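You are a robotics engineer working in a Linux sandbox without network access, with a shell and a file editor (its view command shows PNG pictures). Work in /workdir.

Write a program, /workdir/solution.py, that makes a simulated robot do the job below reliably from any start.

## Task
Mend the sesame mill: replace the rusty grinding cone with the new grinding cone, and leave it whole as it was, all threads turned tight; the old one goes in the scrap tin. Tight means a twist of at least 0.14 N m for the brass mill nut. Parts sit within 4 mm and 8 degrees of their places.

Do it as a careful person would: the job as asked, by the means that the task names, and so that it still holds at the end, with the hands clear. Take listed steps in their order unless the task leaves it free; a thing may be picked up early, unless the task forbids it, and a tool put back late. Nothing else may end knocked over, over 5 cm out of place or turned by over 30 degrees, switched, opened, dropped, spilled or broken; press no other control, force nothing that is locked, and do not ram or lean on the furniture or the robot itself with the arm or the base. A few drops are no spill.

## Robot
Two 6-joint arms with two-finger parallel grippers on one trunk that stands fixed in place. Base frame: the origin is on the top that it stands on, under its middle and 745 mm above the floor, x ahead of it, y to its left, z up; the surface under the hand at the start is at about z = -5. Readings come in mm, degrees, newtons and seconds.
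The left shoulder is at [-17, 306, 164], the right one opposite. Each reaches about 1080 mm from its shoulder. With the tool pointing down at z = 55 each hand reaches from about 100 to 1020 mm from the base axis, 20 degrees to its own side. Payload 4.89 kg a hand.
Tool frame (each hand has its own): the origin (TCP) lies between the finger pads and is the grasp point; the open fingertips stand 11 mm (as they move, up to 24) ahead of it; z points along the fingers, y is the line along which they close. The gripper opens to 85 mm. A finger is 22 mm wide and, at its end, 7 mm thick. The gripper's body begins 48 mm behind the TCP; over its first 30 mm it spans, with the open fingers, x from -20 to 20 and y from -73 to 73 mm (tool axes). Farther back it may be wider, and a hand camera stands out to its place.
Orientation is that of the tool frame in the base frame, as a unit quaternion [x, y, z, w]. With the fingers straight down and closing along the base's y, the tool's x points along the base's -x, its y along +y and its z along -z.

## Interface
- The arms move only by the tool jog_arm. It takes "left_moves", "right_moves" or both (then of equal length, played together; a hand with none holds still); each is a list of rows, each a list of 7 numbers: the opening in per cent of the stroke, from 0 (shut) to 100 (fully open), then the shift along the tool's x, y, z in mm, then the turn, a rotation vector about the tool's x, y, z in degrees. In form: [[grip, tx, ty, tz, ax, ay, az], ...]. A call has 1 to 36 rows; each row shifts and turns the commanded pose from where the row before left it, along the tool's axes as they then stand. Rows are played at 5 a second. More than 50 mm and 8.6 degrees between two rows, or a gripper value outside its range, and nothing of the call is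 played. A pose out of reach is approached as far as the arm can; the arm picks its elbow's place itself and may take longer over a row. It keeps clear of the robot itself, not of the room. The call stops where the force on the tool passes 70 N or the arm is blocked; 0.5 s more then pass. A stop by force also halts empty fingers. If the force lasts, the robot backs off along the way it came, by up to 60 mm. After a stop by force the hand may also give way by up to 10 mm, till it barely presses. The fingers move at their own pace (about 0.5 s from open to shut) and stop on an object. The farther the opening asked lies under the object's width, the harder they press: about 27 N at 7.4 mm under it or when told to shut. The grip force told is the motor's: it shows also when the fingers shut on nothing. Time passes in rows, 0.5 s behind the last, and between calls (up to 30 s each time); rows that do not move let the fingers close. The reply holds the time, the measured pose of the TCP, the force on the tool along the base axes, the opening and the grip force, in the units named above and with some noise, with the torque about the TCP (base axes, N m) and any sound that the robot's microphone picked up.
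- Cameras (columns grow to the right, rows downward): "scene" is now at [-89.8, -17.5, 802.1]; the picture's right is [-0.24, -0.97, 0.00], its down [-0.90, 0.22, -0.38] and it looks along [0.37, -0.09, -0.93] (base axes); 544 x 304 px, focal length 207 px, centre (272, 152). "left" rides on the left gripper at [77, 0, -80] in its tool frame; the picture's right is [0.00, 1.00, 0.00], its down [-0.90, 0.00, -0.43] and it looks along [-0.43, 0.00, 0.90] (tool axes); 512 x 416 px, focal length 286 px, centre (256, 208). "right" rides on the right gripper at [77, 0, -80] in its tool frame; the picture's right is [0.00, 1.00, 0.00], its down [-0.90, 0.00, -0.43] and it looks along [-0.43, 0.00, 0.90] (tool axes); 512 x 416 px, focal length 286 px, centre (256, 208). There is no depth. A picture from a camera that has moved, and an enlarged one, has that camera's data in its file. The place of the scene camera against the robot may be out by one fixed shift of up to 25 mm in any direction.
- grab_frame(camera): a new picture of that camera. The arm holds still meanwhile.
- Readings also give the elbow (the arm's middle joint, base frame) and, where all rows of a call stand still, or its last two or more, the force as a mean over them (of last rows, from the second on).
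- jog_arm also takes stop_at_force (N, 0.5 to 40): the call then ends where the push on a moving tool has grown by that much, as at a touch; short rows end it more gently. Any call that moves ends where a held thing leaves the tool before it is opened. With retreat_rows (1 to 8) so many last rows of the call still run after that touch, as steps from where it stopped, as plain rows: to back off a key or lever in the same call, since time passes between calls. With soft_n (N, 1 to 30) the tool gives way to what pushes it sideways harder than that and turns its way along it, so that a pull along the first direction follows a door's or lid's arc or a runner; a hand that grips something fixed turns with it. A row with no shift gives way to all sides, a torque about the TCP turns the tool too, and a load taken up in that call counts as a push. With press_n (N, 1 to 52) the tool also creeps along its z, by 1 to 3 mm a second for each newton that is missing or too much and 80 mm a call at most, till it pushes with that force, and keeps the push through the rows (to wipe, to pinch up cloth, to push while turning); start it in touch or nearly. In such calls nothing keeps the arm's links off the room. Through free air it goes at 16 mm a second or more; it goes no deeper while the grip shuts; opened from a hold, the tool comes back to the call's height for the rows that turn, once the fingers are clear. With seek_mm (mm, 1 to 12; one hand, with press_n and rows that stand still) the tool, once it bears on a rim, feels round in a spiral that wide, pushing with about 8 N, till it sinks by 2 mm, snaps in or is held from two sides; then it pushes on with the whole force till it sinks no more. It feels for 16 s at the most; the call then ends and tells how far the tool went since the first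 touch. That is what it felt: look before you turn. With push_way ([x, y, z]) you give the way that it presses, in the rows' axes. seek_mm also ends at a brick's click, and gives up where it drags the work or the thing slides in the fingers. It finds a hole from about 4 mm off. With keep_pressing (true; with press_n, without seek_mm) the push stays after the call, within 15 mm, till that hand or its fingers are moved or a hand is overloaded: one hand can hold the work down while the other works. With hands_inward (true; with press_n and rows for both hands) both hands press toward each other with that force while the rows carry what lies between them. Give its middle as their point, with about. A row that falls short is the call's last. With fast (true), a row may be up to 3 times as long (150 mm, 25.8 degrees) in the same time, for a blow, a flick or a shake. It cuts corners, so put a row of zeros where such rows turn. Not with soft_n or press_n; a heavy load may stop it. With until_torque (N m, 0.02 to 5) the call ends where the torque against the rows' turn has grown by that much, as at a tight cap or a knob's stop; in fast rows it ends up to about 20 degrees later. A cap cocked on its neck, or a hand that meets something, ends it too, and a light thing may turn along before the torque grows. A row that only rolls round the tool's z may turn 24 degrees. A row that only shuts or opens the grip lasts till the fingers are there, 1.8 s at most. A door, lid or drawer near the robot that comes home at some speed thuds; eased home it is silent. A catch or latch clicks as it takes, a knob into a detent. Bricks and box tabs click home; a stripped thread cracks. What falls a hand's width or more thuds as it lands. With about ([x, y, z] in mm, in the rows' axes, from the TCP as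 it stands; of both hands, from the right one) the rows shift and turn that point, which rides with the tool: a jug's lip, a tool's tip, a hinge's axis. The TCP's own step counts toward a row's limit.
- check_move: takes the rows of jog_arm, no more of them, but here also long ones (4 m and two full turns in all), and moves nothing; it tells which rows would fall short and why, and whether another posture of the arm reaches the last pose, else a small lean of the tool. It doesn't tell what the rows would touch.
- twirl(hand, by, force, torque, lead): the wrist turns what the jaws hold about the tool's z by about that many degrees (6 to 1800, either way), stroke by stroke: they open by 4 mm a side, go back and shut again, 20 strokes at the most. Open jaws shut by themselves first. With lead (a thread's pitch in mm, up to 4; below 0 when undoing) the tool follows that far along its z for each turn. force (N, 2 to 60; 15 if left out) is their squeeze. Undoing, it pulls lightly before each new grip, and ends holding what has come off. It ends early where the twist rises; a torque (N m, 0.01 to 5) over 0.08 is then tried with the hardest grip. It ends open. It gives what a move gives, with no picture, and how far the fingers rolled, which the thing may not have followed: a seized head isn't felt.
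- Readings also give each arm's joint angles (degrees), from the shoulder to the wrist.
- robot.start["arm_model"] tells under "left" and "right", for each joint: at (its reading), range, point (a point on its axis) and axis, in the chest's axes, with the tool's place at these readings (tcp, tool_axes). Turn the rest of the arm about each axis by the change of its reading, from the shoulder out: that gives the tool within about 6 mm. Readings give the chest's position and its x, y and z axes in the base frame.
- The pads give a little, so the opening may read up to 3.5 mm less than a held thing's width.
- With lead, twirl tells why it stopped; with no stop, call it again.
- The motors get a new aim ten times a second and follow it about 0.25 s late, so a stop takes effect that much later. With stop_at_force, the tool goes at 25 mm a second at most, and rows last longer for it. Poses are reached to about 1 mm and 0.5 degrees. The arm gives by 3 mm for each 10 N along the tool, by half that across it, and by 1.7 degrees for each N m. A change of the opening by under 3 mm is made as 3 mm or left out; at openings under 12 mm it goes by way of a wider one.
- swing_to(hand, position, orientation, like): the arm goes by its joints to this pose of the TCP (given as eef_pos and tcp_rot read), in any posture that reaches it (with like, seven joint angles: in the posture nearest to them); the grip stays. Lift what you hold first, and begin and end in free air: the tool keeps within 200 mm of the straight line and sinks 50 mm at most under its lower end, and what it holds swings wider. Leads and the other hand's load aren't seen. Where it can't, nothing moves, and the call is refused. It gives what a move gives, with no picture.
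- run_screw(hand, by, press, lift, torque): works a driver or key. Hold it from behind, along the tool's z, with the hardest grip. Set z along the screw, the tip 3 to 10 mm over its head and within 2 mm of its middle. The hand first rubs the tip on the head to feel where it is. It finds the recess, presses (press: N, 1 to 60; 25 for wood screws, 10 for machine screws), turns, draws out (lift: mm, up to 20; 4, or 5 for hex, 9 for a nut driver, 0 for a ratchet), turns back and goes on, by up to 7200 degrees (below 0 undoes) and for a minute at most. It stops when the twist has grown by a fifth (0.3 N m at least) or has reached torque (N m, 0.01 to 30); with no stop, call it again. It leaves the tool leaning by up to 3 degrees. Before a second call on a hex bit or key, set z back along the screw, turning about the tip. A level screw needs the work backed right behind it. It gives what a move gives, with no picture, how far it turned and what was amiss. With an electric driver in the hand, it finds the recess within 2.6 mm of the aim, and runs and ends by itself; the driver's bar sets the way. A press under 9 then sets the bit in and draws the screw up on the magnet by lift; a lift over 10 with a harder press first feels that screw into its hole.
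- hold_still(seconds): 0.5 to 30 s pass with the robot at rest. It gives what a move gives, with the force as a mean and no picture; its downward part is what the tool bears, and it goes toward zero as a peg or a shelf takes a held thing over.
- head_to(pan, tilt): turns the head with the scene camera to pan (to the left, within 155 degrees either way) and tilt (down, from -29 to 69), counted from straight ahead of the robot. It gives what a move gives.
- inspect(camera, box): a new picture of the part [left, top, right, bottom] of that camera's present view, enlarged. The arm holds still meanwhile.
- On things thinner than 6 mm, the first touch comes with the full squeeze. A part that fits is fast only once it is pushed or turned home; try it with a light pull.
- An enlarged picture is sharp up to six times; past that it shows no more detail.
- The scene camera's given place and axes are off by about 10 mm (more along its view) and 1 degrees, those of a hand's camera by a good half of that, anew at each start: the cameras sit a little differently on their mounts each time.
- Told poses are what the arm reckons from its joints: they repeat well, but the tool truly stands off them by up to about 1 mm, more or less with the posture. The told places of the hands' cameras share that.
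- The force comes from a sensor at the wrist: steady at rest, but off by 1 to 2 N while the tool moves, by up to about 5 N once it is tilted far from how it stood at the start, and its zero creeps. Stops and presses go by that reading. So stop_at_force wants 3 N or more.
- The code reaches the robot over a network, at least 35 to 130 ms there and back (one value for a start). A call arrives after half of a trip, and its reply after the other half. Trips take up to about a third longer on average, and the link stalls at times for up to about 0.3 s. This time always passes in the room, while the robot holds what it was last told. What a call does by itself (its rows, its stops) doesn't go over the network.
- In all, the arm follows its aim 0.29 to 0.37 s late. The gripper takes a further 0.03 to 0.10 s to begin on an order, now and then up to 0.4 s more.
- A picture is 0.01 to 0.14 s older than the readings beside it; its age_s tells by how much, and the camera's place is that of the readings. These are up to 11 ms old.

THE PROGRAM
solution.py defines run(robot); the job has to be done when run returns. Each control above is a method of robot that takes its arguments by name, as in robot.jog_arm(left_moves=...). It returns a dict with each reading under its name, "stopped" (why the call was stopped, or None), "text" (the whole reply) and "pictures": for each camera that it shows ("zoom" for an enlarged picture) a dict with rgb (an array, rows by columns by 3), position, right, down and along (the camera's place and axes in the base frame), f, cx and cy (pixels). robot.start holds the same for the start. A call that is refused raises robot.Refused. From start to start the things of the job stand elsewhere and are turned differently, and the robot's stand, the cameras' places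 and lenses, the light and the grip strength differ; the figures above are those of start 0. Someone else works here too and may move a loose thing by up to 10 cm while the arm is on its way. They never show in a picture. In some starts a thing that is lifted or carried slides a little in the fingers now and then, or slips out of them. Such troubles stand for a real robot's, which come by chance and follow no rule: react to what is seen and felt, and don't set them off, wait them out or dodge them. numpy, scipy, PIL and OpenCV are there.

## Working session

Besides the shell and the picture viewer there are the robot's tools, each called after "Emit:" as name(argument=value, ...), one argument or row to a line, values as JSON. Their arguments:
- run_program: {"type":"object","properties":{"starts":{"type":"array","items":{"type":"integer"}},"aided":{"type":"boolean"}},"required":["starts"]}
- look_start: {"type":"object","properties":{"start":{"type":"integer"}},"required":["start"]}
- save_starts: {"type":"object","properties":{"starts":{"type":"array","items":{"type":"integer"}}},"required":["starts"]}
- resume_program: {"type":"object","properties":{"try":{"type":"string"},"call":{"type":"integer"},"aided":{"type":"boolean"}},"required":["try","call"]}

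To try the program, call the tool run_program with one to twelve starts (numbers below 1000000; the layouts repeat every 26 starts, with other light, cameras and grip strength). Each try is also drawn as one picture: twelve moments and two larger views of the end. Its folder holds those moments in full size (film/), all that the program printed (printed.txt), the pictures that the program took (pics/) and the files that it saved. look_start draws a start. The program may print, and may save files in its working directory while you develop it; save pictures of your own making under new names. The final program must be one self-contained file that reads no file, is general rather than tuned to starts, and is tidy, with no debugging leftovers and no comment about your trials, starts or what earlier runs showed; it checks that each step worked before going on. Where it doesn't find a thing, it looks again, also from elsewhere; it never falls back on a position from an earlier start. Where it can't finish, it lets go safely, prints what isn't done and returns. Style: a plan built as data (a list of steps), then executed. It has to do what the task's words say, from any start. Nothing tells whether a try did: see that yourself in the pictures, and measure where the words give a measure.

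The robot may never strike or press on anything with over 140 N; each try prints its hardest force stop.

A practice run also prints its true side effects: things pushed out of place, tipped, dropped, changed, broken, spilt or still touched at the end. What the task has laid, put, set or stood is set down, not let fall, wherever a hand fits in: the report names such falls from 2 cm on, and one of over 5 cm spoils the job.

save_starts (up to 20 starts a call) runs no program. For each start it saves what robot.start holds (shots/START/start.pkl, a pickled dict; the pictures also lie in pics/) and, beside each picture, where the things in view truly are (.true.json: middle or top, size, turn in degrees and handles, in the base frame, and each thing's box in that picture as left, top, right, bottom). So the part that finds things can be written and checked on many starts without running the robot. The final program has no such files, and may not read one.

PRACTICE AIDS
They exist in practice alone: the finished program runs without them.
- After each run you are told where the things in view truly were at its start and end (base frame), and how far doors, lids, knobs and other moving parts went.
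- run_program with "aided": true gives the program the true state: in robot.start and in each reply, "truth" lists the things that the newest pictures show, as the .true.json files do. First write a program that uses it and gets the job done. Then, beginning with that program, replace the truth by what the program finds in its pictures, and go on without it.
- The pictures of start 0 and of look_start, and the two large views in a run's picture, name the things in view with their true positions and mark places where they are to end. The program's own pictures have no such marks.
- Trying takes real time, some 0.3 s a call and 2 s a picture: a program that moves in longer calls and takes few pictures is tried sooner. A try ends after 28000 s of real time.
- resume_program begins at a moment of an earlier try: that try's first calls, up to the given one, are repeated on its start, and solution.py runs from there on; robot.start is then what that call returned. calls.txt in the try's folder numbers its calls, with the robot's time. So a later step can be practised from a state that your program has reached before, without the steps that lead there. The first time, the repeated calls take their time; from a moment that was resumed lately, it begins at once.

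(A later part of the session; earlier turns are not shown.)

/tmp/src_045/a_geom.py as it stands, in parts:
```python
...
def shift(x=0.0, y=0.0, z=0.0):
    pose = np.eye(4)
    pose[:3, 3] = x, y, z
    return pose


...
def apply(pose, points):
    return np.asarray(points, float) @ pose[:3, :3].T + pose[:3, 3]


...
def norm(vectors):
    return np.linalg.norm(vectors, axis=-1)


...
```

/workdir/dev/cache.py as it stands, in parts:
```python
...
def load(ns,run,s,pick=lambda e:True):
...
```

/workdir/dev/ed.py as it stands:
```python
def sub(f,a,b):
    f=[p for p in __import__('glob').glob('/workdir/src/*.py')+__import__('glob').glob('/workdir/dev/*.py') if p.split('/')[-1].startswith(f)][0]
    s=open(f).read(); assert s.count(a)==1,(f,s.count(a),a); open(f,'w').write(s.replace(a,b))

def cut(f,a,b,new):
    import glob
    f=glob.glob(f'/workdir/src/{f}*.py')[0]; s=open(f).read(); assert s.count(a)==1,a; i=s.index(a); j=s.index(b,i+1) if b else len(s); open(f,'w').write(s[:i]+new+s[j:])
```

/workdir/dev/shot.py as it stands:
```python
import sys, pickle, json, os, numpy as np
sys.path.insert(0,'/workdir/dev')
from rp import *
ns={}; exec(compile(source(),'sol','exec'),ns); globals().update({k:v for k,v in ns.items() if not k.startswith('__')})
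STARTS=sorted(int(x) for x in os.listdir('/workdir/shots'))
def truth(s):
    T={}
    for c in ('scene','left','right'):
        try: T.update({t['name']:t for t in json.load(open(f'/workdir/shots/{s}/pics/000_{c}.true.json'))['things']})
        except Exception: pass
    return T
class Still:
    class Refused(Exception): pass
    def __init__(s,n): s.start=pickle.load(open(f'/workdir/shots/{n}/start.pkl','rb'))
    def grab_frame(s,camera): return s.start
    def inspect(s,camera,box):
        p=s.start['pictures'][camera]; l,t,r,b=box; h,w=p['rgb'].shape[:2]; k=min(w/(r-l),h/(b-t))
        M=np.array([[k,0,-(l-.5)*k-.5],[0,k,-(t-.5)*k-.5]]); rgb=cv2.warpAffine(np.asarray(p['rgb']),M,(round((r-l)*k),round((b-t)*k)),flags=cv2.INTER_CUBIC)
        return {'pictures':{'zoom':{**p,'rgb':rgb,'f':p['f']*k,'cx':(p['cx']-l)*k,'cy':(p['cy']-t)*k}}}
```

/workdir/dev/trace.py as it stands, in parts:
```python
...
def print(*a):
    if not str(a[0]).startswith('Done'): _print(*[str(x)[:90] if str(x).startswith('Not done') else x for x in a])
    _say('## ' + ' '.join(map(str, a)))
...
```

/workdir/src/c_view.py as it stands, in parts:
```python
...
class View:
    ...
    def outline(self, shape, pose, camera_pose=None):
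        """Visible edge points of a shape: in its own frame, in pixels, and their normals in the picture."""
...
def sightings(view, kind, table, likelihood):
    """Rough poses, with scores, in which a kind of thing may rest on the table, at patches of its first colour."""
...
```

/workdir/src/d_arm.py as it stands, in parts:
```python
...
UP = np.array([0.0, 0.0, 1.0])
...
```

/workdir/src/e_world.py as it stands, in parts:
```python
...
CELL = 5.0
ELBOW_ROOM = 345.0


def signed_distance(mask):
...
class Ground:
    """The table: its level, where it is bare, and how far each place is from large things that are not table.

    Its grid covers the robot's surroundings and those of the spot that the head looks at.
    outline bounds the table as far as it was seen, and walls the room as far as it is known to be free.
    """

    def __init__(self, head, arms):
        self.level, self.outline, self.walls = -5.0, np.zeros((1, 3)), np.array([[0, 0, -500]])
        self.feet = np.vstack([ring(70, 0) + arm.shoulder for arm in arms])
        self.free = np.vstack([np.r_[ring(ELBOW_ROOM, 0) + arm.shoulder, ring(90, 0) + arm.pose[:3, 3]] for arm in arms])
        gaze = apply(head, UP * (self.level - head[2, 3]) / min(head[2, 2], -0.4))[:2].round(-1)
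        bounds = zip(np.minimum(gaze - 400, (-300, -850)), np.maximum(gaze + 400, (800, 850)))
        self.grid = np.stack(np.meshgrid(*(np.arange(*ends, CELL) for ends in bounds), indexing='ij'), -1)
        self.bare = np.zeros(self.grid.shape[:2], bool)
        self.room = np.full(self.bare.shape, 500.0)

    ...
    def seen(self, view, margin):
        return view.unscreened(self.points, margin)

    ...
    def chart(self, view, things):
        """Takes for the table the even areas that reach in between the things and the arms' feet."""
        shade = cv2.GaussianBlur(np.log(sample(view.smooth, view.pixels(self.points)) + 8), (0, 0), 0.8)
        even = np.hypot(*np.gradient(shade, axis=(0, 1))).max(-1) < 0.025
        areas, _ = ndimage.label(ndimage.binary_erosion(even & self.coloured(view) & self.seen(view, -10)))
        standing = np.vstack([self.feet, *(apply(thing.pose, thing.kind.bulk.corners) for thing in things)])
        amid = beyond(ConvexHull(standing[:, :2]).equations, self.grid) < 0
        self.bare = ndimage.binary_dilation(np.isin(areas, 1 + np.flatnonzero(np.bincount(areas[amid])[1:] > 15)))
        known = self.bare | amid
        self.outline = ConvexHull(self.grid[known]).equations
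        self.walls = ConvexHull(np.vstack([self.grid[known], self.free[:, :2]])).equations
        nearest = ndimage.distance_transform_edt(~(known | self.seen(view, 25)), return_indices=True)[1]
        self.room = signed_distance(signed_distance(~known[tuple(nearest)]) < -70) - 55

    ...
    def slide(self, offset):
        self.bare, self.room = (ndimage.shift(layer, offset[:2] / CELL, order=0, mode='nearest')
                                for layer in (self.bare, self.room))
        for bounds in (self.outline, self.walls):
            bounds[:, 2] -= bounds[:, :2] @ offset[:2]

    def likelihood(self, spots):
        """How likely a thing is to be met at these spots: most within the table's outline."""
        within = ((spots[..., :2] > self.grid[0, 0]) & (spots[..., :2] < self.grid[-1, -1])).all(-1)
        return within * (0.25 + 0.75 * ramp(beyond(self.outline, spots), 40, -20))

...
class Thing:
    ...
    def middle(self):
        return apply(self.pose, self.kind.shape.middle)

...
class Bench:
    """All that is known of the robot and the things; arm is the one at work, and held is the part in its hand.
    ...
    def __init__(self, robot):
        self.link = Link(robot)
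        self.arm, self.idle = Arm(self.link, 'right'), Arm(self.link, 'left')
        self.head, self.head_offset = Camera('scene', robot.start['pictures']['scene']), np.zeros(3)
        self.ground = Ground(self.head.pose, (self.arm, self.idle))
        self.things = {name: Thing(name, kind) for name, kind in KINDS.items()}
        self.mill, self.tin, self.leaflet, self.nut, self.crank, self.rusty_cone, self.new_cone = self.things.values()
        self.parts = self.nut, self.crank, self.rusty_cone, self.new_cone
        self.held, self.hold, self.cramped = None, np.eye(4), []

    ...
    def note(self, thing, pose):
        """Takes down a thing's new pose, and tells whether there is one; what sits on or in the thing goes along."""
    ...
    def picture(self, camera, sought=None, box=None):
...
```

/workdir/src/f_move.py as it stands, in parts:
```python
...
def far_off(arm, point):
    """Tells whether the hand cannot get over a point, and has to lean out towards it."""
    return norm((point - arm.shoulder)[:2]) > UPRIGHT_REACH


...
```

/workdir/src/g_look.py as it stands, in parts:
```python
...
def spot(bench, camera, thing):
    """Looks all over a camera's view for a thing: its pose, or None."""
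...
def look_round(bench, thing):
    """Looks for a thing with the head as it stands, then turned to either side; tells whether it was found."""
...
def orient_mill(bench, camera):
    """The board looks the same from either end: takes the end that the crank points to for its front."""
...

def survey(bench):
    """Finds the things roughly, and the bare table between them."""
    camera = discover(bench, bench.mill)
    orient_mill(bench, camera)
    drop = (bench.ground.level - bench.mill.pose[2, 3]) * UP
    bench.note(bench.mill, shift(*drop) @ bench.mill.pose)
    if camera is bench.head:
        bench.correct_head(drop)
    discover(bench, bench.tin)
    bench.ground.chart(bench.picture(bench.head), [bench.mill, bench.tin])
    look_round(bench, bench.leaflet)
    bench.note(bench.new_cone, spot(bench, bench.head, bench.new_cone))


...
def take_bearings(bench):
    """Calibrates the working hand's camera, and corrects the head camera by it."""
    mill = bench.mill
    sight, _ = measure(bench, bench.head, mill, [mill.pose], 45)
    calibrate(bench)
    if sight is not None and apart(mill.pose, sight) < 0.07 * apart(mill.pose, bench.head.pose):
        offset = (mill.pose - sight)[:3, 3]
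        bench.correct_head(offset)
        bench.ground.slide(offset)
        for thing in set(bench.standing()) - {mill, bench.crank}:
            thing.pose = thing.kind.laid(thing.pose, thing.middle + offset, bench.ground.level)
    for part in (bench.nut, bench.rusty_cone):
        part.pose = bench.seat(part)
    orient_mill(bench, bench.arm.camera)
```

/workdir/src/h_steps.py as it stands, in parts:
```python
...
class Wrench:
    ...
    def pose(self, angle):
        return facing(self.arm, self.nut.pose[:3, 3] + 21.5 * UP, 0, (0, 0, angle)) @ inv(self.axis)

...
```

```bash
cd /workdir && for s in 104 156 208; do echo == $s; head -24 runs/058_start$s/log.txt | cut -c1-190; done; ls runs/058_start104/pics | head -8; python - <<'EOF'
from PIL import Image
import glob
ims=[]
for s in (104,156,208):
    f=sorted(glob.glob(f'/workdir/runs/058_start{s}/pics/*scene.png'))[0]
    print(f)
    ims.append(Image.open(f).convert('RGB').resize((816,456)))
W=Image.new('RGB',(816,456*3))
for i,m in enumerate(ims): W.paste(m,(0,456*i))
W.save('/tmp/m.png')
EOF
```

```text
== 104
     #1 grab_frame {'camera': 'scene'} 
          TRUE sesame mill ([168.0, 1456.0, 97.0], -91.0, 0)
          TRUE mill crank ([167.0, 1413.0, 185.0], -91.0, 4)
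          TRUE scrap tin ([117.0, 1172.0, 1.0], -127.0, None)
          TRUE seeder cover ([308.0, 85.0, 10.0], -90.0, 0)
          TRUE bean seeder leaflet ([561.0, -172.0, 130.0], -90.0, 0)
          TRUE seed brush ([164.0, 97.0, 10.0], -90.0, 0)
          TRUE seed roller ([163.0, 11.0, 10.0], -90.0, 0)
     #2 inspect {'camera': 'scene', 'box': [315, 209, 456, 287]} 
  match(., [(428.64 -1.96 -5.00 y0.0 t0.0) ..72], 35, [10 ..6]) = [(405.25 -0.31 24.08 y53.3 t0.0), 0.19]
  measure(scene, mill, [(428.64 -1.96 -5.00 y0.0 t0.0) ..24], 35) = [None, 0.19]
     #3 inspect {'camera': 'scene', 'box': [316, 158, 434, 223]} 
  match(., [(626.01 156.69 -5.00 y0.0 t0.0) ..72], 35, [10 ..6]) = [(660.50 151.90 -47.26 y89.1 t0.0), 0.22]
  measure(scene, mill, [(626.01 156.69 -5.00 y0.0 t0.0) ..24], 35) = [None, 0.22]
     #4 inspect {'camera': 'scene', 'box': [282, 128, 386, 186]} 
  match(., [(630.04 418.77 -5.00 y0.0 t0.0) ..72], 35, [10 ..6]) = [(637.60 456.82 -19.38 y76.4 t0.0), 0.30]
  measure(scene, mill, [(630.04 418.77 -5.00 y0.0 t0.0) ..24], 35) = [None, 0.30]
     #5 inspect {'camera': 'scene', 'box': [256, 213, 400, 294]} 
  match(., [(232.58 129.32 -5.00 y0.0 t0.0) ..72], 35, [10 ..6]) = [(259.01 113.22 2.72 y66.6 t0.0), 0.15]
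  measure(scene, mill, [(232.58 129.32 -5.00 y0.0 t0.0) ..24], 35) = [None, 0.15]
  spot(scene, mill) = None
     #6 t7.9 head  {'pan': -80.0, 'tilt': 46.3} [381.1, 75.5, 381.2] F[-0.2, -0.1, -0.1] M[0.01, -0.03, 0.0] w85.3 f0.0 r44.0  
     #7 grab_frame {'camera': 'scene'} 
     #8 grab_frame {'camera': 'scene'} 
== 156
     #1 grab_frame {'camera': 'scene'} 
          TRUE sesame mill ([168.0, 1456.0, 96.0], -91.0, 0)
          TRUE new grinding cone ([389.0, 1381.0, 47.0], 110.0, 0)
          TRUE mill crank ([167.0, 1413.0, 184.0], -91.0, 4)
          TRUE scrap tin ([117.0, 1172.0, 1.0], -127.0, None)
          TRUE shed crock ([598.0, 828.0, 72.0], -90.0, 0)
          TRUE seeder cover ([308.0, 85.0, 10.0], -90.0, 0)
          TRUE bean seeder leaflet ([561.0, -172.0, 129.0], -90.0, 0)
     #2 inspect {'camera': 'scene', 'box': [351, 212, 514, 303]} 
  match(., [(640.41 117.38 -5.00 y0.0 t0.0) ..72], 35, [10 ..6]) = [(612.73 115.74 29.61 y-0.7 t0.0), 0.19]
  measure(scene, mill, [(640.41 117.38 -5.00 y0.0 t0.0) ..24], 35) = [None, 0.19]
     #3 inspect {'camera': 'scene', 'box': [321, 180, 464, 261]} 
  match(., [(647.94 286.28 -5.00 y0.0 t0.0) ..72], 35, [10 ..6]) = [(679.97 306.06 -52.53 y89.4 t0.0), 0.16]
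  measure(scene, mill, [(647.94 286.28 -5.00 y0.0 t0.0) ..24], 35) = [None, 0.16]
     #4 inspect {'camera': 'scene', 'box': [293, 233, 420, 304]} 
  match(., [(338.13 221.33 -5.00 y0.0 t0.0) ..72], 35, [10 ..6]) = [(324.12 246.30 18.76 y37.0 t0.0), 0.09]
  measure(scene, mill, [(338.13 221.33 -5.00 y0.0 t0.0) ..24], 35) = [None, 0.09]
     #5 inspect {'camera': 'scene', 'box': [190, 243, 300, 304]} 
  match(., [(3.20 406.80 -5.00 y0.0 t0.0) ..72], 35, [10 ..6]) = [(28.98 369.22 31.39 y58.8 t0.0), 0.16]
  measure(scene, mill, [(3.20 406.80 -5.00 y0.0 t0.0) ..24], 35) = [None, 0.16]
  spot(scene, mill) = None
     #6 t7.5 head  {'pan': -80.0, 'tilt': 38.3} [383.7, 60.1, 420.4] F[-0.1, -0.3, 0.2] M[0.05, -0.02, 0.0] w85.1 f0.1 r42.7  
     #7 grab_frame {'camera': 'scene'} 
     #8 grab_frame {'camera': 'scene'} 
== 208
     #1 grab_frame {'camera': 'scene'} 
          TRUE sesame mill ([168.0, 1456.0, 98.0], -91.0, 0)
          TRUE new grinding cone ([389.0, 1381.0, 48.0], 110.0, 0)
          TRUE mill crank ([167.0, 1413.0, 186.0], -91.0, 4)
          TRUE scrap tin ([117.0, 1172.0, 2.0], -127.0, None)
          TRUE seeder cover ([308.0, 85.0, 11.0], -90.0, 0)
          TRUE bean seeder leaflet ([561.0, -172.0, 131.0], -90.0, 0)
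          TRUE seeder drum ([272.0, -170.0, 26.0], -90.0, 0)
          TRUE radish seed tin ([635.0, 408.0, 53.0], -90.0, 0)
     #2 inspect {'camera': 'scene', 'box': [275, 147, 373, 202]} 
          TRUE brass mill nut ([168.0, 1456.0, 190.0], -91.0, 0)
          TRUE rusty grinding cone ([168.0, 1456.0, 132.0], -91.0, 0)
  match(., [(140.60 1431.11 -5.00 y0.0 t0.0) ..72], 35, [10 ..6]) = [(144.01 1436.10 -2.80 y88.8 t0.0), 0.64]
  measure(scene, mill, [(140.60 1431.11 -5.00 y0.0 t0.0) ..24], 35) = [(144.01 1436.10 -2.80 y88.8 t0.0), 0.64]
  spot(scene, mill) = (144.01 1436.10 -2.80 y88.8 t0.0)
     #3 inspect {'camera': 'scene', 'box': [282, 132, 372, 183]} 
  match(., [(144.01 1436.10 165.70 y88.8 t4.5) ..60], 6, [5 ..6]) = [(146.49 1444.41 164.74 y-90.5 t5.6), 0.55]
  measure(scene, crank, [(144.01 1436.10 165.70 y88.8 t4.5) ..60], 6) = [(146.49 1444.41 164.74 y-90.5 t5.6), 0.55]
     #4 grab_frame {'camera': 'scene'} 
     #5 inspect {'camera': 'scene', 'box': [279, 188, 370, 238]} 
  match(., [(96.56 1151.26 -5.00 y0.0 t0.0) ..72], 35, [10 ..6]) = [(103.34 1183.58 -27.18 y53.8 t0.0), 0.78]
  measure(scene, scrap tin, [(96.56 1151.26 -5.00 y0.0 t0.0) ..24], 35) = [(96.83 1157.59 -5.00 y53.8 t0.0), 0.78]
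  spot(scene, scrap tin) = (96.83 1157.59 -5.00 y53.8 t0.0)
     #6 grab_frame {'camera': 'scene'} 
000_left.json
000_left.png
000_right.json
000_right.png
000_scene.json
000_scene.png
001_scene.json
001_scene.png
/workdir/runs/058_start104/pics/000_scene.png
/workdir/runs/058_start156/pics/000_scene.png
/workdir/runs/058_start208/pics/000_scene.png
```

View /tmp/m.png

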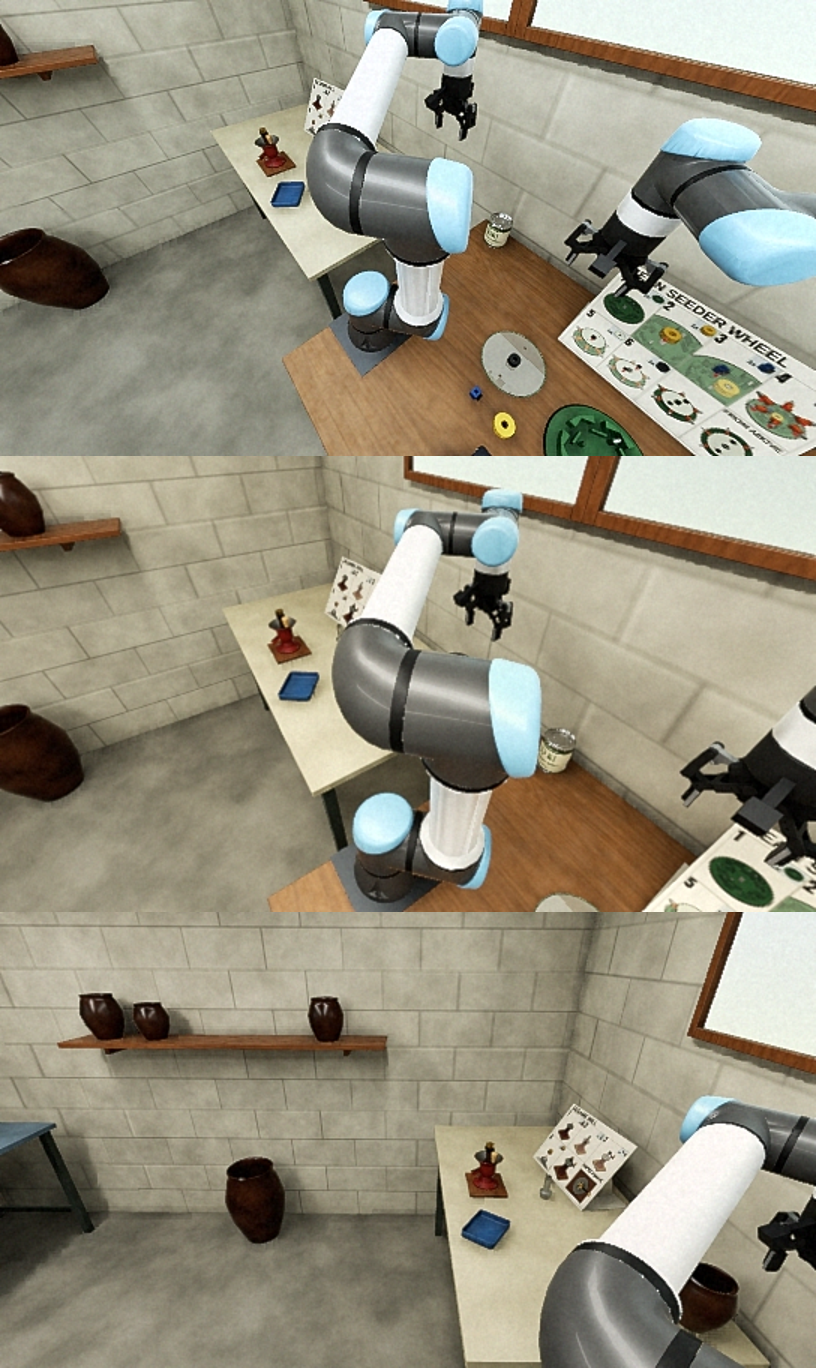

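```bash
cd /workdir && cat src/c_view.py
```

```text
from b_models import *

# ---------------------------------------------------------------- pictures and edge fitting


def told_pose(picture):
    pose = shift(*picture['position'])
    pose[:3, :3] = Rotation.from_matrix(np.c_[picture['right'], picture['down'], picture['along']]).as_matrix()
    return pose


class Camera:
    """A camera's lens, its told place on its carrier, and the error of that place as far as it is known."""

    def __init__(self, name, picture, carrier=shift):
        self.name, self.carrier, self.size = name, carrier, np.array(picture['rgb'].shape[1::-1])
        self.f, self.centre = picture['f'], np.array([picture['cx'], picture['cy']])
        self.mount, self.error = inv(carrier()) @ told_pose(picture), np.eye(4)
        self.calibrated = False

    @property
    def pose(self):
        return self.carrier() @ self.mount @ self.error

    def box(self, points, margin):
        """The part of the picture that shows the points with a margin in mm, enlarged six times at most."""
        local = apply(inv(self.pose), points)
        scales = self.f / np.maximum(local[:, 2:], 30.0)
        pixels = local[:, :2] * scales + self.centre
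        low, high = np.clip([(pixels - margin * scales).min(0), (pixels + margin * scales).max(0)], 0, self.size)
        extent = self.size * max(*(high - low) / self.size, 1 / 6)
        corner = np.clip((low + high - extent) / 2, 0, self.size - extent)
        return np.r_[corner, corner + extent]


class View:
    """One picture with its camera's pose; screens are the (shape, pose) pairs known to be in the way."""

    def __init__(self, picture, camera, screens=()):
        self.rgb, self.told = np.asarray(picture['rgb']), told_pose(picture)
        self.f, self.centre = picture['f'], np.array([picture['cx'], picture['cy']]) - 0.5
        self.camera, self.screens = camera, list(screens)
        self.smooth = cv2.GaussianBlur(self.rgb.astype(np.float32), (0, 0), 1.0)
        level = cv2.GaussianBlur(self.smooth.mean(2), (0, 0), 8)[..., None] + 40
        self.slopes = [cv2.Sobel(self.smooth, -1, 1 - k, k) / (8 * level) for k in (0, 1)]
        self.hues = name_colours(self.smooth)
        self._maps = {}

    @property
    def pose(self):
        return self.told @ self.camera.error

    @property
    def eye(self):
        return self.pose[:3, 3]

    def pixels(self, points, pose=None):
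        local = apply(inv(self.pose if pose is None else pose), points)
        return local[..., :2] / np.maximum(local[..., 2:], 1.0) * self.f + self.centre

    def scale(self, point):
        return self.f / max(apply(inv(self.pose), point)[2], 1.0)

    def on_plane(self, pixels, z):
        flat = (np.asarray(pixels, float) - self.centre) / self.f
        rays = np.concatenate([flat, np.ones_like(flat[..., :1])], -1) @ self.pose[:3, :3].T
        return self.eye + rays * (z - self.eye[2]) / np.minimum(rays[..., 2:], -1e-3)

    def shows(self, pixels, border=3):
        return ((pixels >= border) & (pixels < np.array(self.rgb.shape[1::-1]) - border)).all(-1)

    def unscreened(self, points, margin=1.0):
        free = self.shows(self.pixels(points))
        for shape, pose in self.screens:
            free[free] = ~shape.hides(apply(inv(pose), points[free]), apply(inv(pose), self.eye), margin)
        return free

    def outline(self, shape, pose, camera_pose=None):
        """Visible edge points of a shape: in its own frame, in pixels, and their normals in the picture."""
        camera_pose = self.pose if camera_pose is None else camera_pose
        points, tangents = shape.edges_seen(apply(inv(pose), camera_pose[:3, 3]))
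        free = self.unscreened(apply(pose, points))
        points, tangents = points[free], tangents[free]
        pixels = self.pixels(apply(pose, points), camera_pose)
        along = self.pixels(apply(pose, points + 0.1 * tangents), camera_pose) - pixels
        normals = along[:, ::-1] * (1, -1) / (norm(along)[:, None] + 1e-9)
        inside = self.shows(pixels)
        return points[inside], pixels[inside], normals[inside]

    def edge_strength(self, pixels, normals):
        slope_x, slope_y = (sample(slope, pixels) for slope in self.slopes)
        return across(slope_x, slope_y, normals[..., :1], normals[..., 1:])

    def maps(self, shrink):
        """At a reduced size: how edge-like the picture is in eight directions, and how like each named colour."""
        if shrink not in self._maps:
            maps = {name: likeness[::shrink, ::shrink] for name, likeness in self.hues.items()}
            for way in range(8):
                angle = way * np.pi / 8
                strength = clarity(across(*self.slopes, float(np.cos(angle)), float(np.sin(angle))))
                strength = cv2.dilate(strength, np.ones((shrink | 1, shrink | 1), np.uint8))
                maps[way] = cv2.GaussianBlur(strength, (0, 0), 0.6 * shrink)[::shrink, ::shrink]
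            self._maps[shrink] = maps
        return self._maps[shrink]

    def painted(self, shape, pose):
        """The pixels at which each of a shape's colours should show."""
        for name, points in shape.paint:
            points = apply(pose, points[~shape.hides(points, apply(inv(pose), self.eye), -0.6)])
            points = points[self.unscreened(points)]
            if len(points):
                yield name, self.pixels(points)


def ramp(values, zero, one):
    return np.clip((values - zero) / (one - zero), 0, 1)


def name_colours(rgb):
    red, green, blue = np.moveaxis(np.log(rgb + 8), -1, 0)
    warm, yellow, light = red - green, green - blue, rgb.max(-1)
    pale = (abs(warm) < 0.1) & (light > 110) & (yellow > 0.03) & (yellow < 0.35)
    beige = float(np.percentile(yellow[pale], 70)) if pale.sum() > 500 else 0.15
    neutral = ramp(abs(warm), 0.22, 0.12)
    return {
        'table': neutral * ramp(abs(yellow - beige), 0.16, 0.09) * ramp(light, 70, 100),
        'steel': neutral * ramp(beige - yellow, 0.02, 0.08) * ramp(yellow, -0.25, -0.15) * ramp(light, 50, 90),
        'paper': neutral * ramp(light, 80, 130),
        'black': ramp(abs(warm), 0.4, 0.25) * ramp(light, 150, 90) * ramp(yellow, -0.35, -0.22),
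        'brass': ramp(yellow - beige, 0.03, 0.3) * ramp(warm - 0.6 * yellow, 0.15, 0.0),
        'brown': ramp(warm, 0.12, 0.3) * ramp(warm - 0.5 * yellow, -0.05, 0.1),
        'blue': ramp(yellow, -0.16, -0.26) * ramp(warm, -0.15, -0.3),
    }


def sample(image, pixels):
    if not pixels.size:
        return np.zeros(pixels.shape[:2] + image.shape[2:], np.float32)
    return cv2.remap(image, pixels.astype(np.float32), None, cv2.INTER_LINEAR, borderMode=cv2.BORDER_REPLICATE)


def across(slope_x, slope_y, normal_x, normal_y):
    over, along = slope_x * normal_x + slope_y * normal_y, slope_y * normal_x - slope_x * normal_y
    return np.maximum(np.sqrt(np.einsum('...k,...k', over, over)) - np.sqrt(np.einsum('...k,...k', along, along)), 0)


def clarity(strength):
    return strength ** 2 / (strength ** 2 + 0.03 ** 2)


def nearest_edges(view, pixels, normals, reach):
    """For each outline point, the best edge within reach pixels along its normal, and how clear it is."""
    steps = np.arange(-np.ceil(reach) - 1, np.ceil(reach) + 2)
    strength = view.edge_strength(pixels[:, None] + steps[:, None] * normals[:, None], normals[:, None])
    before, here, after = strength[:, :-2], strength[:, 1:-1], strength[:, 2:]
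    merit = ((here >= before) & (here > after)) * clarity(here) * np.exp(-0.8 * (steps[1:-1] / reach) ** 2)
    best = np.arange(len(pixels)), merit.argmax(1)
    fraction = (before - after)[best] / (2 * (before - 2 * here + after)[best] - 1e-9)
    offsets = steps[1:-1][best[1]] + np.clip(fraction, -0.5, 0.5)
    return pixels + offsets[:, None] * normals, (merit[best] > 0) * clarity(here[best])


def fit_edges(layout, spread, reaches):
    """Finds the parameters, zero give or take spread, that lay the model edges on the pictures' edges.

    layout(parameters) lists (view, camera pose, shape, shape pose); reaches are search widths in mm.
    """
    spread = np.asarray(spread, float)
    found = np.zeros(len(spread))
    for reach in reaches:
        matches = []
        for view, camera_pose, shape, pose in layout(found):
            points, pixels, normals = view.outline(shape, pose, camera_pose)
            width = max(reach * view.scale(apply(pose, shape.middle)), 1.5)
            matches.append((points, normals / (0.3 * width), *nearest_edges(view, pixels, normals, width)))

        def misses(parameters):
            return np.concatenate([((view.pixels(apply(pose, points), camera_pose) - targets) * normals).sum(1)
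                                   for (view, camera_pose, _, pose), (points, normals, targets, _)
                                   in zip(layout(parameters), matches)])

        clear = np.concatenate([match[3] for match in matches])
        miss = misses(found)
        slope = np.array([(misses(found + 0.01 * unit) - miss) / 0.01 for unit in np.eye(len(found))]).T
        step = np.zeros(len(found))
        for _ in range(6):
            weighted = slope.T * clear / (1 + (miss + slope @ step) ** 2) ** 1.5
            step = -np.linalg.solve(weighted @ slope + np.diag(spread ** -2), weighted @ miss + found / spread ** 2)
        found += step
    return found


def exposure(view, shape, pose):
    """1 where enough of a shape is in view to judge it, falling to 0 where it is nearly hidden."""
    points, _ = shape.edges_seen(apply(inv(pose), view.eye))
    return float(ramp(view.unscreened(apply(pose, points)).sum() / (len(points) + 1), 0.15, 0.55))


def agreement(view, shape, pose):
    """How well the picture bears out a shape's visible edges and colours, from 0 to 1."""
    _, pixels, normals = view.outline(shape, pose)
    if len(pixels) < 12:
        return 0.0
    scale = view.scale(apply(pose, shape.middle))
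    width = max(0.3 * scale, 1.0)
    targets, clear = nearest_edges(view, pixels, normals, width)
    overlap = ramp(cdist(pixels, pixels), 1.5 * scale, 0).sum(1)
    edges = np.average(clear * np.exp(-0.5 * (norm(targets - pixels) / width) ** 2), weights=1 / overlap)
    colours = [sample(view.hues[name], spots[None]).mean() for name, spots in view.painted(shape, pose)]
    tinted = ramp(np.mean(colours or [0.4]), shape.tint - 0.35, shape.tint)
    return float(edges * (0.4 + 0.6 * tinted)) * exposure(view, shape, pose)


def nudged(pose, parameters, pivot, axes):
    """The pose shifted along and turned about the given axes, through a point in its own frame."""
    frame = shift(*apply(pose, pivot))
    frame[:3, :3] = axes[:3, :3]
    return frame @ shift(*parameters[:3]) @ turn(*parameters[3:6]) @ inv(frame) @ pose


def refine(view, shape, pose, spread, axes, reaches):
    found = fit_edges(lambda p: [(view, view.pose, shape, nudged(pose, p, shape.middle, axes))], spread, reaches)
    pose = nudged(pose, found, shape.middle, axes)
    return pose, agreement(view, shape, pose)


def search(view, shape, poses, radius, grain=1.0):
    """Slides each pose level by up to radius mm to where its edges and colours match best; best first."""
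    shrink = max(1, round(grain * view.scale(apply(poses[0], shape.middle))))
    spans = [int(np.clip(radius * view.scale(apply(pose, shape.middle)) / shrink, 1, 150)) for pose in poses]
    rim = max(spans)
    maps = {key: np.pad(layer, rim + 1) for key, layer in view.maps(shrink).items()}

    def slide(keys, pixels, span):
        cells = np.rint(pixels / shrink).astype(int) + rim + 1
        return sum(maps[key][v - span:v + span + 1, u - span:u + span + 1] for key, (u, v) in zip(keys, cells)) / len(cells)

    results = []
    for pose, span in zip(poses, spans):
        _, pixels, normals = view.outline(shape, pose)
        if len(pixels) < 12:
            continue
        stride = len(pixels) // 120 + 1
        ways = np.rint(np.arctan2(normals[::stride, 1], normals[::stride, 0]) * 8 / np.pi).astype(int) % 8
        score = slide(ways, pixels[::stride], span) * exposure(view, shape, pose)
        colours = [slide([name] * len(spots), spots, span) for name, spots in view.painted(shape, pose)]
        score *= 0.25 + 0.75 * np.mean(colours or [0.3], axis=0)
        row, column = np.unravel_index(score.argmax(), score.shape)
        middle = apply(pose, shape.middle)
        moved = view.on_plane(view.pixels(middle) + (np.array([column, row]) - span) * shrink, middle[2])
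        results.append((shift(*(moved - middle)) @ pose, float(score.max())))
    return sorted(results, key=lambda result: -result[1])


def match(view, shape, poses, radius, spread, axes=np.eye(4)):
    """The best fitting pose near any of the given ones, with its agreement: a coarse search, then fine ones."""
    grain = float(np.clip(min(radius / 10, 2 * shape.grain), 0.8, max(3.0, shape.grain)))
    rough = [pose for pose, _ in search(view, shape, poses, radius, grain)[:3]]
    if not rough:
        return poses[0], 0.0
    fits = [refine(view, shape, pose, spread, axes, np.geomspace(2.5 * grain, 0.4, 7)) for pose in (*rough, poses[0])]
    for fine, reach in ((0.6, 1.5), (0.6, 1.5), (0.3, 0.6)):
        yaws = np.linspace(-1, 1, 15 // len(rough)) * spread[5] / len(rough) if fine > 0.5 else [0]
        near = [nudged(pose, (0, 0, 0, 0, 0, yaw), shape.middle, axes) for pose in rough for yaw in yaws]
        fits += [refine(view, shape, pose, spread, axes, np.geomspace(reach, 0.4, 5))
                 for pose, _ in search(view, shape, near, 3 + grain, fine)[:2]]
        best = max(fits, key=lambda fit: fit[1])
        rough = best[:1]
    return best


def sightings(view, kind, table, likelihood):
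    """Rough poses, with scores, in which a kind of thing may rest on the table, at patches of its first colour."""
    shape = kind.shape
    colour, points = shape.paint[0]
    extent = np.ptp(points, axis=0).max()
    width = extent * view.scale(view.on_plane(view.camera.size / 2, table))
    blob = (cv2.GaussianBlur(view.hues[colour], (0, 0), max(1.0, 0.25 * width))
            - cv2.GaussianBlur(view.hues[colour], (0, 0), max(3.0, 0.7 * width)))
    rows, columns = np.nonzero((blob == ndimage.maximum_filter(blob, int(width) | 5)) & (blob > 0.04))
    spots = view.on_plane(np.c_[columns, rows], table + points[:, 2].min())
    weights = view.unscreened(spots, -10) * likelihood(spots) * blob[rows, columns]
    found = []
    for spot in spots[np.argsort(-weights)[:min(8, np.count_nonzero(weights))]]:
        poses = kind.resting(view.eye, spot, table, 12, points.mean(0))
        rough = search(view, shape, poses, 20 + 0.5 * extent, shape.grain)[:3]
        found += search(view, shape, [pose for pose, _ in rough], shape.grain, shape.grain)[:1] if rough else []
    return [(pose, score * float(likelihood(apply(pose, shape.middle)))) for pose, score in found]
```

```bash
cd /workdir && rm -rf dev/src_058_backup && cp -r src dev/src_058_backup && ls shots | sort -n | tr '\n' ' '; echo; sed -n 1,60p dev/kin.py; python - <<'EOF'
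import pickle,glob
for s in (26,52,78,104,130,156,182,208,234,260,286,312):
    try: d=pickle.load(open(f'/workdir/shots/{s}/start.pkl','rb'))
    except Exception as e: print(s,'none'); continue
    print(s,d['head pan, tilt'],d['left_eef_pos'],d['right_eef_pos'],d['pictures']['scene']['position'],round(d['pictures']['scene']['f']))
EOF
```

```text
0 1 2 3 4 5 6 7 8 9 10 11 12 13 14 15 16 17 18 19 20 21 22 23 24 25 26 29 33 38 39 40 41 42 43 46 48 52 64 69 78 95 104 121 130 147 156 173 182 208 234 260 286 312 
"""kinematic dry run with perfect perception: kin.py [drop] starts..."""
import sys,time; sys.path.insert(0,'/workdir/dev')
from shot import *
from multiprocessing import Pool
cv2.setNumThreads(1)
NAMES={'mill':('sesame mill',0),'scrap tin':('scrap tin',0),'leaflet':('sesame mill leaflet',0),'new cone':('new grinding cone',0)}
LEAF={0:(-155,-313,98),3:(-197,-178,98),16:(-188,-230,87)}
def true_poses(s):
    T=truth(s); P={}; m=T['sesame mill']; z=m['centre'][2]-99.5
    for n,(k,_) in NAMES.items():
        if k not in T: continue
        t=T[k]; c=t.get('centre',t.get('top')); a=turn(z=t['yaw'])
        if n=='new cone' and t.get('tilt',0)>10: a=turn(z={69:-117.6,147:3.5,43:-173}.get(s,t['yaw']-70))@turn(y=t['tilt'])@turn(z=22.5)
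        P[n]=KINDS[n].laid(a,c,z) if n!='leaflet' else shift(c[0],c[1],z)@a
    if 'leaflet' not in P and s%26 in LEAF: x,y,a=LEAF[s%26]; P['leaflet']=shift(x,y,z)@turn(z=a)
    for n in ('nut','crank','rusty cone'): P[n]=P['mill']@shift(z=KINDS[n].seat)
    return P
class Kin(Still):
    def __init__(s,n):
        super().__init__(n); s.P=true_poses(n); s.pose={}; s.t=0; s.held=None; s.nudges=0
        for h in ('left','right'):
            p=shift(*s.start[h+'_eef_pos']); p[:3,:3]=Rotation.from_quat(s.start[h+'_tcp_rot']).as_matrix(); s.pose[h]=p
    def head_to(s,**k): return {}
    def jog_arm(s,**k):
        h='left' if 'left_moves' in k else 'right'
        for r in k[h+'_moves']:
            q=s.pose[h]; s.pose[h]=s.pose[h]@shift(*r[1:4])@turn(*r[4:]); s.t+=.2; d=(s.pose[h]-q)[:3,3]
            if r[0]==0 and not s.held and k.get('stop_at_force')==6 and abs(d[2])<.5:
                n=min(('nut','crank','rusty cone','new cone'),key=lambda n:norm(apply(s.P[n],KINDS[n].shape.points)-apply(q,(0,0,22))).min()); s.P[n]=shift(*d*60/72)@s.P[n]; s.nudges+=.5
        p=s.pose[h]; w=r[0]*.85; s.t+=.7
        if s.held and s.held[2]==h:
            s.P[s.held[0]]=p@s.held[1]
            if w>s.held[3]: s.held=None
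        elif not s.held:
            d,n,W=min((norm(apply(s.P[n],(x,0,z))-apply(p,(0,0,15))),n,W) for n in ('nut','crank','rusty cone','new cone') if n in s.P for x,z,W,_,_ in KINDS[n].waists)
            if w<W and d<12: s.held=n,inv(p)@s.P[n],h,W
        g=bool(s.held) and s.held[2]==h
        return {'stopped':None,h+'_eef_pos':p[:3,3],h+'_tcp_rot':Rotation.from_matrix(p[:3,:3]).as_quat(),h+'_grip_width':s.held[3] if g else w,h+'_moment':[0,0,.3*g]}
def dry(job,verbose=False):
    s,seed=job; out=[]; N={'print':lambda *a:out.append(a[0][:60]) if not a[0].startswith(('Done','The nut')) else None}; exec(compile(source(),'sol','exec'),N); rob=Kin(s); t0=time.process_time(); rng=np.random.default_rng(seed)
    def sees(b,cam,t):
        if t.name not in rob.P: return False
        v=N['View'].__new__(N['View']); v.camera=cam; v.told=cam.carrier()@cam.mount; v.f=cam.f; v.centre=cam.centre; v.rgb=np.zeros((*cam.size[::-1],1)); v.screens=b.screens(cam,t)
        return N['exposure'](v,t.kind.shape,rob.P[t.name])>.6 or (t in (b.leaflet,b.mill,b.tin) and cam is b.head)
    N['spot']=lambda b,c,t: rob.P[t.name] if sees(b,c,t) else None
    N['measure']=lambda b,c,t,*a: (N['spot'](b,c,t),.7)
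    N['match']=lambda *a: (rob.P['mill'],.7); N['fit_camera']=lambda *a,**k:(np.eye(4),rob.P['mill']); N['agreement']=lambda *a:.7
    N['Bench'].close_up=lambda *a:None; N['Ground'].update=lambda *a:None; pic=N['Bench'].picture; N['Bench'].picture=lambda b,c,*a: pic(b,c,*a) if c is b.head else None
    def mh(b): N['keep_hold'](b); return True
    N['measure_hold']=mh; N['comes_off']=lambda *a:True; N['wedged_nut']=lambda *a:None
    def lower(b,tool,e): b.arm.glide(tool); return True
    N['lower']=lower; lg=N['let_go']; info=[]; B=[]
    def let_go(b):
        info.append('%s%s%.0f/%.0f'%(b.arm.name[0].upper(),b.held.name[:2],N['slant'](b.hold),N['slant'](b.arm.pose))); p=b.held; lg(b)
        if p is b.nut and b.on_spindle(p.pose): rob.P['nut']=b.seat(p)
    N['let_go']=let_go; jog=N['Arm'].jog; least=[99,'']
    cal=N['calibrate']
    def calibrate(b,*a):
        B.append(b); return cal(b,*a)
    N['calibrate']=calibrate
26 [74.7, 35.6] [461.8, 631.8, 438.9] [387.1, 29.3, 331.9] [-128.2  116.1  857.6] 238
52 [-17.0, 63.0] [381.2, -75.1, 446.0] [238.9, -306.4, 401.1] [-82.2 -23.7 808.4] 198
78 [-30.2, 65.3] [560.9, -13.9, 374.1] [239.7, -305.8, 349.5] [-93.4 -38.7 805.3] 204
104 [51.7, 46.3] [479.0, 570.8, 447.9] [381.1, 75.5, 381.2] [-93.   84.7 836.3] 185
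130 [-22.4, 64.9] [561.3, -5.3, 346.4] [219.8, -320.1, 452.3] [-88.1 -29.7 805.8] 242
156 [56.3, 38.3] [471.2, 616.5, 417.0] [383.7, 60.1, 420.5] [-94.8  97.9 851.9] 226
182 [74.2, 27.7] [464.3, 658.6, 437.8] [387.4, 25.8, 430.4] [-125.5  122.1  874.7] 195
208 [90.6, 26.9] [435.9, 555.5, 413.4] [387.8, 22.5, 358.8] [-161.4  127.4  876.4] 252
234 [-19.6, 65.7] [380.7, -77.3, 382.6] [240.5, -305.8, 421.0] [-88.1 -25.5 804.7] 215
260 [-25.5, 63.6] [466.1, -87.4, 358.5] [324.5, -346.2, 426.2] [-87.6 -34.6 807.7] 242
286 [54.6, 24.9] [357.0, 530.1, 399.7] [472.6, 44.0, 395.3] [-85.5 104.8 880.9] 209
312 [-18.1, 66.9] [471.6, -55.4, 433.2] [231.0, -312.2, 373.9] [-89.7 -22.9 803.1] 250
```

```bash
cd /workdir && cat dev/shot.py | head -50; cat > /tmp/e.py <<'EOF'
import sys; sys.path.insert(0,'dev')
from ed import *
sub('e_', '''    Its grid covers the robot's surroundings and those of the spot that the head looks at.
    outline bounds''', '''    outline bounds''')
sub('e_', "    def __init__(self, head, arms):", "    def __init__(self, arms):")
sub('e_', '''        gaze = apply(head, UP * (self.level - head[2, 3]) / min(head[2, 2], -0.4))[:2].round(-1)
        bounds = zip(np.minimum(gaze - 400, (-300, -850)), np.maximum(gaze + 400, (800, 850)))
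''', '''        self.cover(np.zeros(2))

    def cover(self, spot):
        """Lays an empty grid over the surroundings of the robot and of that spot."""
        bounds = zip(np.minimum(spot.round(-1) - 300, (-300, -850)), np.maximum(spot.round(-1) + 400, (800, 850)))
''')
sub('e_', '''        self.bare = np.zeros(self.grid.shape[:2], bool)
''', '''        self.bare, self.viewed = np.zeros((2, *self.grid.shape[:2]), bool)
''')
sub('e_', '''        self.bare = ndimage.binary_dilation(np.isin(areas, 1 + np.flatnonzero(np.bincount(areas[amid])[1:] > 15)))
''', '''        self.bare |= ndimage.binary_dilation(np.isin(areas, 1 + np.flatnonzero(np.bincount(areas[amid])[1:] > 15)))
        self.viewed |= self.seen(view, 25)
''')
sub('e_', "~(known | self.seen(view, 25))", "~(known | self.viewed)")
sub('e_', '''        """How likely a thing is to be met at these spots: most within the table's outline."""
        within = ((spots[..., :2] > self.grid[0, 0]) & (spots[..., :2] < self.grid[-1, -1])).all(-1)
        return within * (''', '''        """How likely a thing is to be met at these spots: only within reach, and most within the table's outline."""
        within = norm(spots[..., None, :2] - self.feet[:, :2]).min(-1) < REACH
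        return within * (''')
sub('e_', "ELBOW_ROOM = 345.0\n", "ELBOW_ROOM = 345.0\nREACH = 1100.0\n")
sub('e_', "Ground(self.head.pose, (self.arm, self.idle))", "Ground((self.arm, self.idle))")
sub('e_', "np.minimum(spot.round(-1) - 300, (-300, -850)), np.maximum(spot.round(-1) + 400, (800, 850))", "np.minimum(spot.round(-1) - 350, (-350, -850)), np.maximum(spot.round(-1) + 350, (800, 850))")
sub('g_', '''def survey(bench):
    """Finds the things roughly, and the bare table between them."""
''', '''def look_over(bench):
    """Charts the table as the head sees it now, and looks for what else stands on it."""
    bench.ground.chart(bench.picture(bench.head), [bench.mill, bench.tin])
    if bench.leaflet.pose is None:
        look_round(bench, bench.leaflet)
    if bench.new_cone.pose is None:
        bench.note(bench.new_cone, spot(bench, bench.head, bench.new_cone))


def survey(bench):
    """Finds the things roughly, and the bare table between them."""
''')
sub('g_', '''    bench.ground.chart(bench.picture(bench.head), [bench.mill, bench.tin])
    look_round(bench, bench.leaflet)
    bench.note(bench.new_cone, spot(bench, bench.head, bench.new_cone))
''', '''    bench.ground.cover(bench.mill.pose[:2, 3])
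    look_over(bench)
''')
sub('g_', '''    orient_mill(bench, bench.arm.camera)''', '''    orient_mill(bench, bench.arm.camera)
    if far_off(bench.arm, mill.middle):
        look_over(bench)''')
sub('g_', '''    """Calibrates the working hand's camera, and corrects the head camera by it."""''', '''    """Calibrates the working hand's camera and corrects the head's by it; an arm that reaches far out frees the view."""''')
EOF
python /tmp/e.py; ls dev
```

```text
import sys, pickle, json, os, numpy as np
sys.path.insert(0,'/workdir/dev')
from rp import *
ns={}; exec(compile(source(),'sol','exec'),ns); globals().update({k:v for k,v in ns.items() if not k.startswith('__')})
STARTS=sorted(int(x) for x in os.listdir('/workdir/shots'))
def truth(s):
    T={}
    for c in ('scene','left','right'):
        try: T.update({t['name']:t for t in json.load(open(f'/workdir/shots/{s}/pics/000_{c}.true.json'))['things']})
        except Exception: pass
    return T
class Still:
    class Refused(Exception): pass
    def __init__(s,n): s.start=pickle.load(open(f'/workdir/shots/{n}/start.pkl','rb'))
    def grab_frame(s,camera): return s.start
    def inspect(s,camera,box):
        p=s.start['pictures'][camera]; l,t,r,b=box; h,w=p['rgb'].shape[:2]; k=min(w/(r-l),h/(b-t))
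        M=np.array([[k,0,-(l-.5)*k-.5],[0,k,-(t-.5)*k-.5]]); rgb=cv2.warpAffine(np.asarray(p['rgb']),M,(round((r-l)*k),round((b-t)*k)),flags=cv2.INTER_CUBIC)
        return {'pictures':{'zoom':{**p,'rgb':rgb,'f':p['f']*k,'cx':(p['cx']-l)*k,'cy':(p['cy']-t)*k}}}
base.py
bm.py
cache.py
drops.py
dv.py
e1.py
e2.py
e3.py
e4.py
e5.py
e6.py
e7.py
ed.py
feat.py
gap.py
holds.py
inject.py
inject2.py
inject3.py
kin.py
lg.sh
mkresume.py
moved.py
rp.py
shot.py
slips.py
src_045_backup
src_058_backup
trace.py
tri.py
tw.py
why.py
why2.py
yaws.py
```

```bash
cd /workdir && cat > /tmp/e.py <<'EOF'
import sys; sys.path.insert(0,'dev')
from ed import *
sub('e_', '''        self.bare, self.room = (ndimage.shift(layer, offset[:2] / CELL, order=0, mode='nearest')
                                for layer in (self.bare, self.room))''', '''        self.bare, self.viewed, self.room = (ndimage.shift(layer, offset[:2] / CELL, order=0, mode='nearest')
                                             for layer in (self.bare, self.viewed, self.room))''')
EOF
python /tmp/e.py; cat > dev/sv.py <<'EOF'
import sys; sys.path.insert(0,'/workdir/dev')
from shot import *
from multiprocessing import Pool
cv2.setNumThreads(1)
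class S(Still):
    def head_to(s,**k): return {}
    def jog_arm(s,**k): raise s.Refused('no')
def one(s):
    b=Bench(S(s)); T=truth(s)
    try: survey(b)
    except Setback as e: return f'{s} FAIL {e}'
    o=[]
    for t,k in ((b.mill,'sesame mill'),(b.tin,'scrap tin'),(b.new_cone,'new grinding cone'),(b.leaflet,'sesame mill leaflet')):
        c=T.get(k); c=c and c.get('centre',c.get('top'))
        o.append(('-' if c is None else 'MISS') if t.pose is None else ('?' if c is None else '%.0f'%norm(t.middle[:2]-c[:2])))
    return f'{s}:'+','.join(o)+' b%d'%(b.ground.bare.sum()/100)
if __name__=='__main__':
    with Pool(2) as p: print(' | '.join(p.map(one,[int(a) for a in sys.argv[1:]] or STARTS,1)))
EOF
time OMP_NUM_THREADS=1 python dev/sv.py
```

```text
0 FAIL jog_arm was refused: no | 1 FAIL jog_arm was refused: no | 2:11,11,MISS,25 b154 | 3:21,23,MISS,? b138 | 4:13,11,MISS,14 b140 | 5:10,8,MISS,41 b138 | 6:7,9,MISS,24 b166 | 7:4,0,MISS,19 b100 | 8 FAIL jog_arm was refused: no | 9 FAIL jog_arm was refused: no | 10:26,26,MISS,52 b149 | 11:7,7,MISS,14 b132 | 12:10,8,MISS,18 b101 | 13:4,5,MISS,27 b172 | 14:21,11,MISS,43 b99 | 15:12,19,MISS,? b188 | 16:11,13,12,? b122 | 17:3,1,MISS,20 b116 | 18:16,21,MISS,38 b166 | 19 FAIL jog_arm was refused: no | 20:24,17,MISS,8 b122 | 21 FAIL jog_arm was refused: no | 22:15,14,MISS,41 b136 | 23 FAIL jog_arm was refused: no | 24:12,10,MISS,? b150 | 25:10,10,MISS,8 b177 | 26 FAIL jog_arm was refused: no | 29:3,3,MISS,- b159 | 33:22,11,MISS,7 b114 | 38:16,14,MISS,29 b122 | 39:1,2,MISS,15 b162 | 40:12,12,MISS,37 b98 | 41:14,11,MISS,25 b180 | 42:7,8,MISS,? b125 | 43:19,18,MISS,12 b103 | 46:24,22,MISS,11 b133 | 48:36,37,MISS,20 b124 | 52 FAIL jog_arm was refused: no | 64:11,15,MISS,31 b101 | 69 FAIL jog_arm was refused: no | 78:7,9,MISS,?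 b85 | 95:13,17,MISS,30 b123 | 104 FAIL jog_arm was refused: no | 121:18,20,MISS,23 b118 | 130:2,14,MISS,? b79 | 147 FAIL jog_arm was refused: no | 156 FAIL jog_arm was refused: no | 173 FAIL jog_arm was refused: no | 182 FAIL jog_arm was refused: no | 208 FAIL jog_arm was refused: no | 234:13,9,MISS,? b161 | 260:11,11,8,? b138 | 286 FAIL jog_arm was refused: no | 312 FAIL jog_arm was refused: no
real	9m31.217s
user	18m42.068s
sys	0m4.086s
```

```bash
cd /workdir && cat > dev/sv.py <<'EOF'
import sys; sys.path.insert(0,'/workdir/dev')
from shot import *
from multiprocessing import Pool
cv2.setNumThreads(1)
def one(s):
    b=Bench(Still(s)); T=truth(s); o=[]
    for t,k in ((b.mill,'sesame mill'),(b.tin,'scrap tin')):
        c=T.get(k); c=c and c.get('centre',c.get('top'))
        if c is None: o.append('-'); continue
        f=sorted(sightings(b.picture(b.head,t),t.kind,b.ground.level,b.ground.likelihood),key=lambda x:-x[1])
        r=[(i,sc) for i,(p,sc) in enumerate(f) if norm(p[:2,3]-c[:2])<90]
        o.append('%d/%.2f'%r[0] if r else 'MISS')
    return f'{s}:'+','.join(o)
if __name__=='__main__':
    with Pool(2) as p: print(' | '.join(p.map(one,[int(a) for a in sys.argv[1:]] or STARTS,1)))
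EOF
time OMP_NUM_THREADS=1 python dev/sv.py
```

```text
0:0/0.49,0/0.67 | 1:0/0.56,0/0.70 | 2:0/0.45,0/0.66 | 3:0/0.48,0/0.70 | 4:0/0.55,0/0.66 | 5:0/0.51,0/0.68 | 6:0/0.48,0/0.67 | 7:0/0.56,0/0.63 | 8:0/0.49,0/0.66 | 9:0/0.56,0/0.64 | 10:0/0.54,0/0.66 | 11:0/0.52,0/0.69 | 12:0/0.51,0/0.63 | 13:0/0.48,0/0.65 | 14:0/0.55,0/0.64 | 15:0/0.53,0/0.71 | 16:0/0.56,0/0.66 | 17:0/0.55,0/0.66 | 18:0/0.51,0/0.66 | 19:0/0.51,0/0.66 | 20:0/0.60,0/0.64 | 21:0/0.57,0/0.65 | 22:0/0.53,0/0.72 | 23:0/0.51,0/0.70 | 24:0/0.52,0/0.70 | 25:0/0.58,0/0.65 | 26:0/0.50,0/0.65 | 29:0/0.46,0/0.67 | 33:0/0.52,0/0.67 | 38:0/0.52,0/0.65 | 39:0/0.52,0/0.62 | 40:0/0.54,0/0.68 | 41:0/0.52,0/0.69 | 42:0/0.55,0/0.55 | 43:0/0.54,0/0.67 | 46:0/0.57,0/0.60 | 48:0/0.56,0/0.70 | 52:0/0.40,0/0.67 | 64:0/0.46,0/0.63 | 69:0/0.51,0/0.68 | 78:0/0.47,0/0.62 | 95:0/0.51,0/0.69 | 104:0/0.46,0/0.46 | 121:0/0.57,0/0.61 | 130:0/0.51,0/0.67 | 147:0/0.53,0/0.67 | 156:0/0.45,0/0.60 | 173:0/0.56,0/0.68 | 182:0/0.42,0/0.62 | 208:0/0.44,0/0.63 | 234:0/0.50,0/0.64 | 260:0/0.52,0/0.65 | 286:0/0.44,0/0.66 | 312:0/0.43,0/0.67
real	0m19.967s
user	0m34.615s
sys	0m3.854s
```

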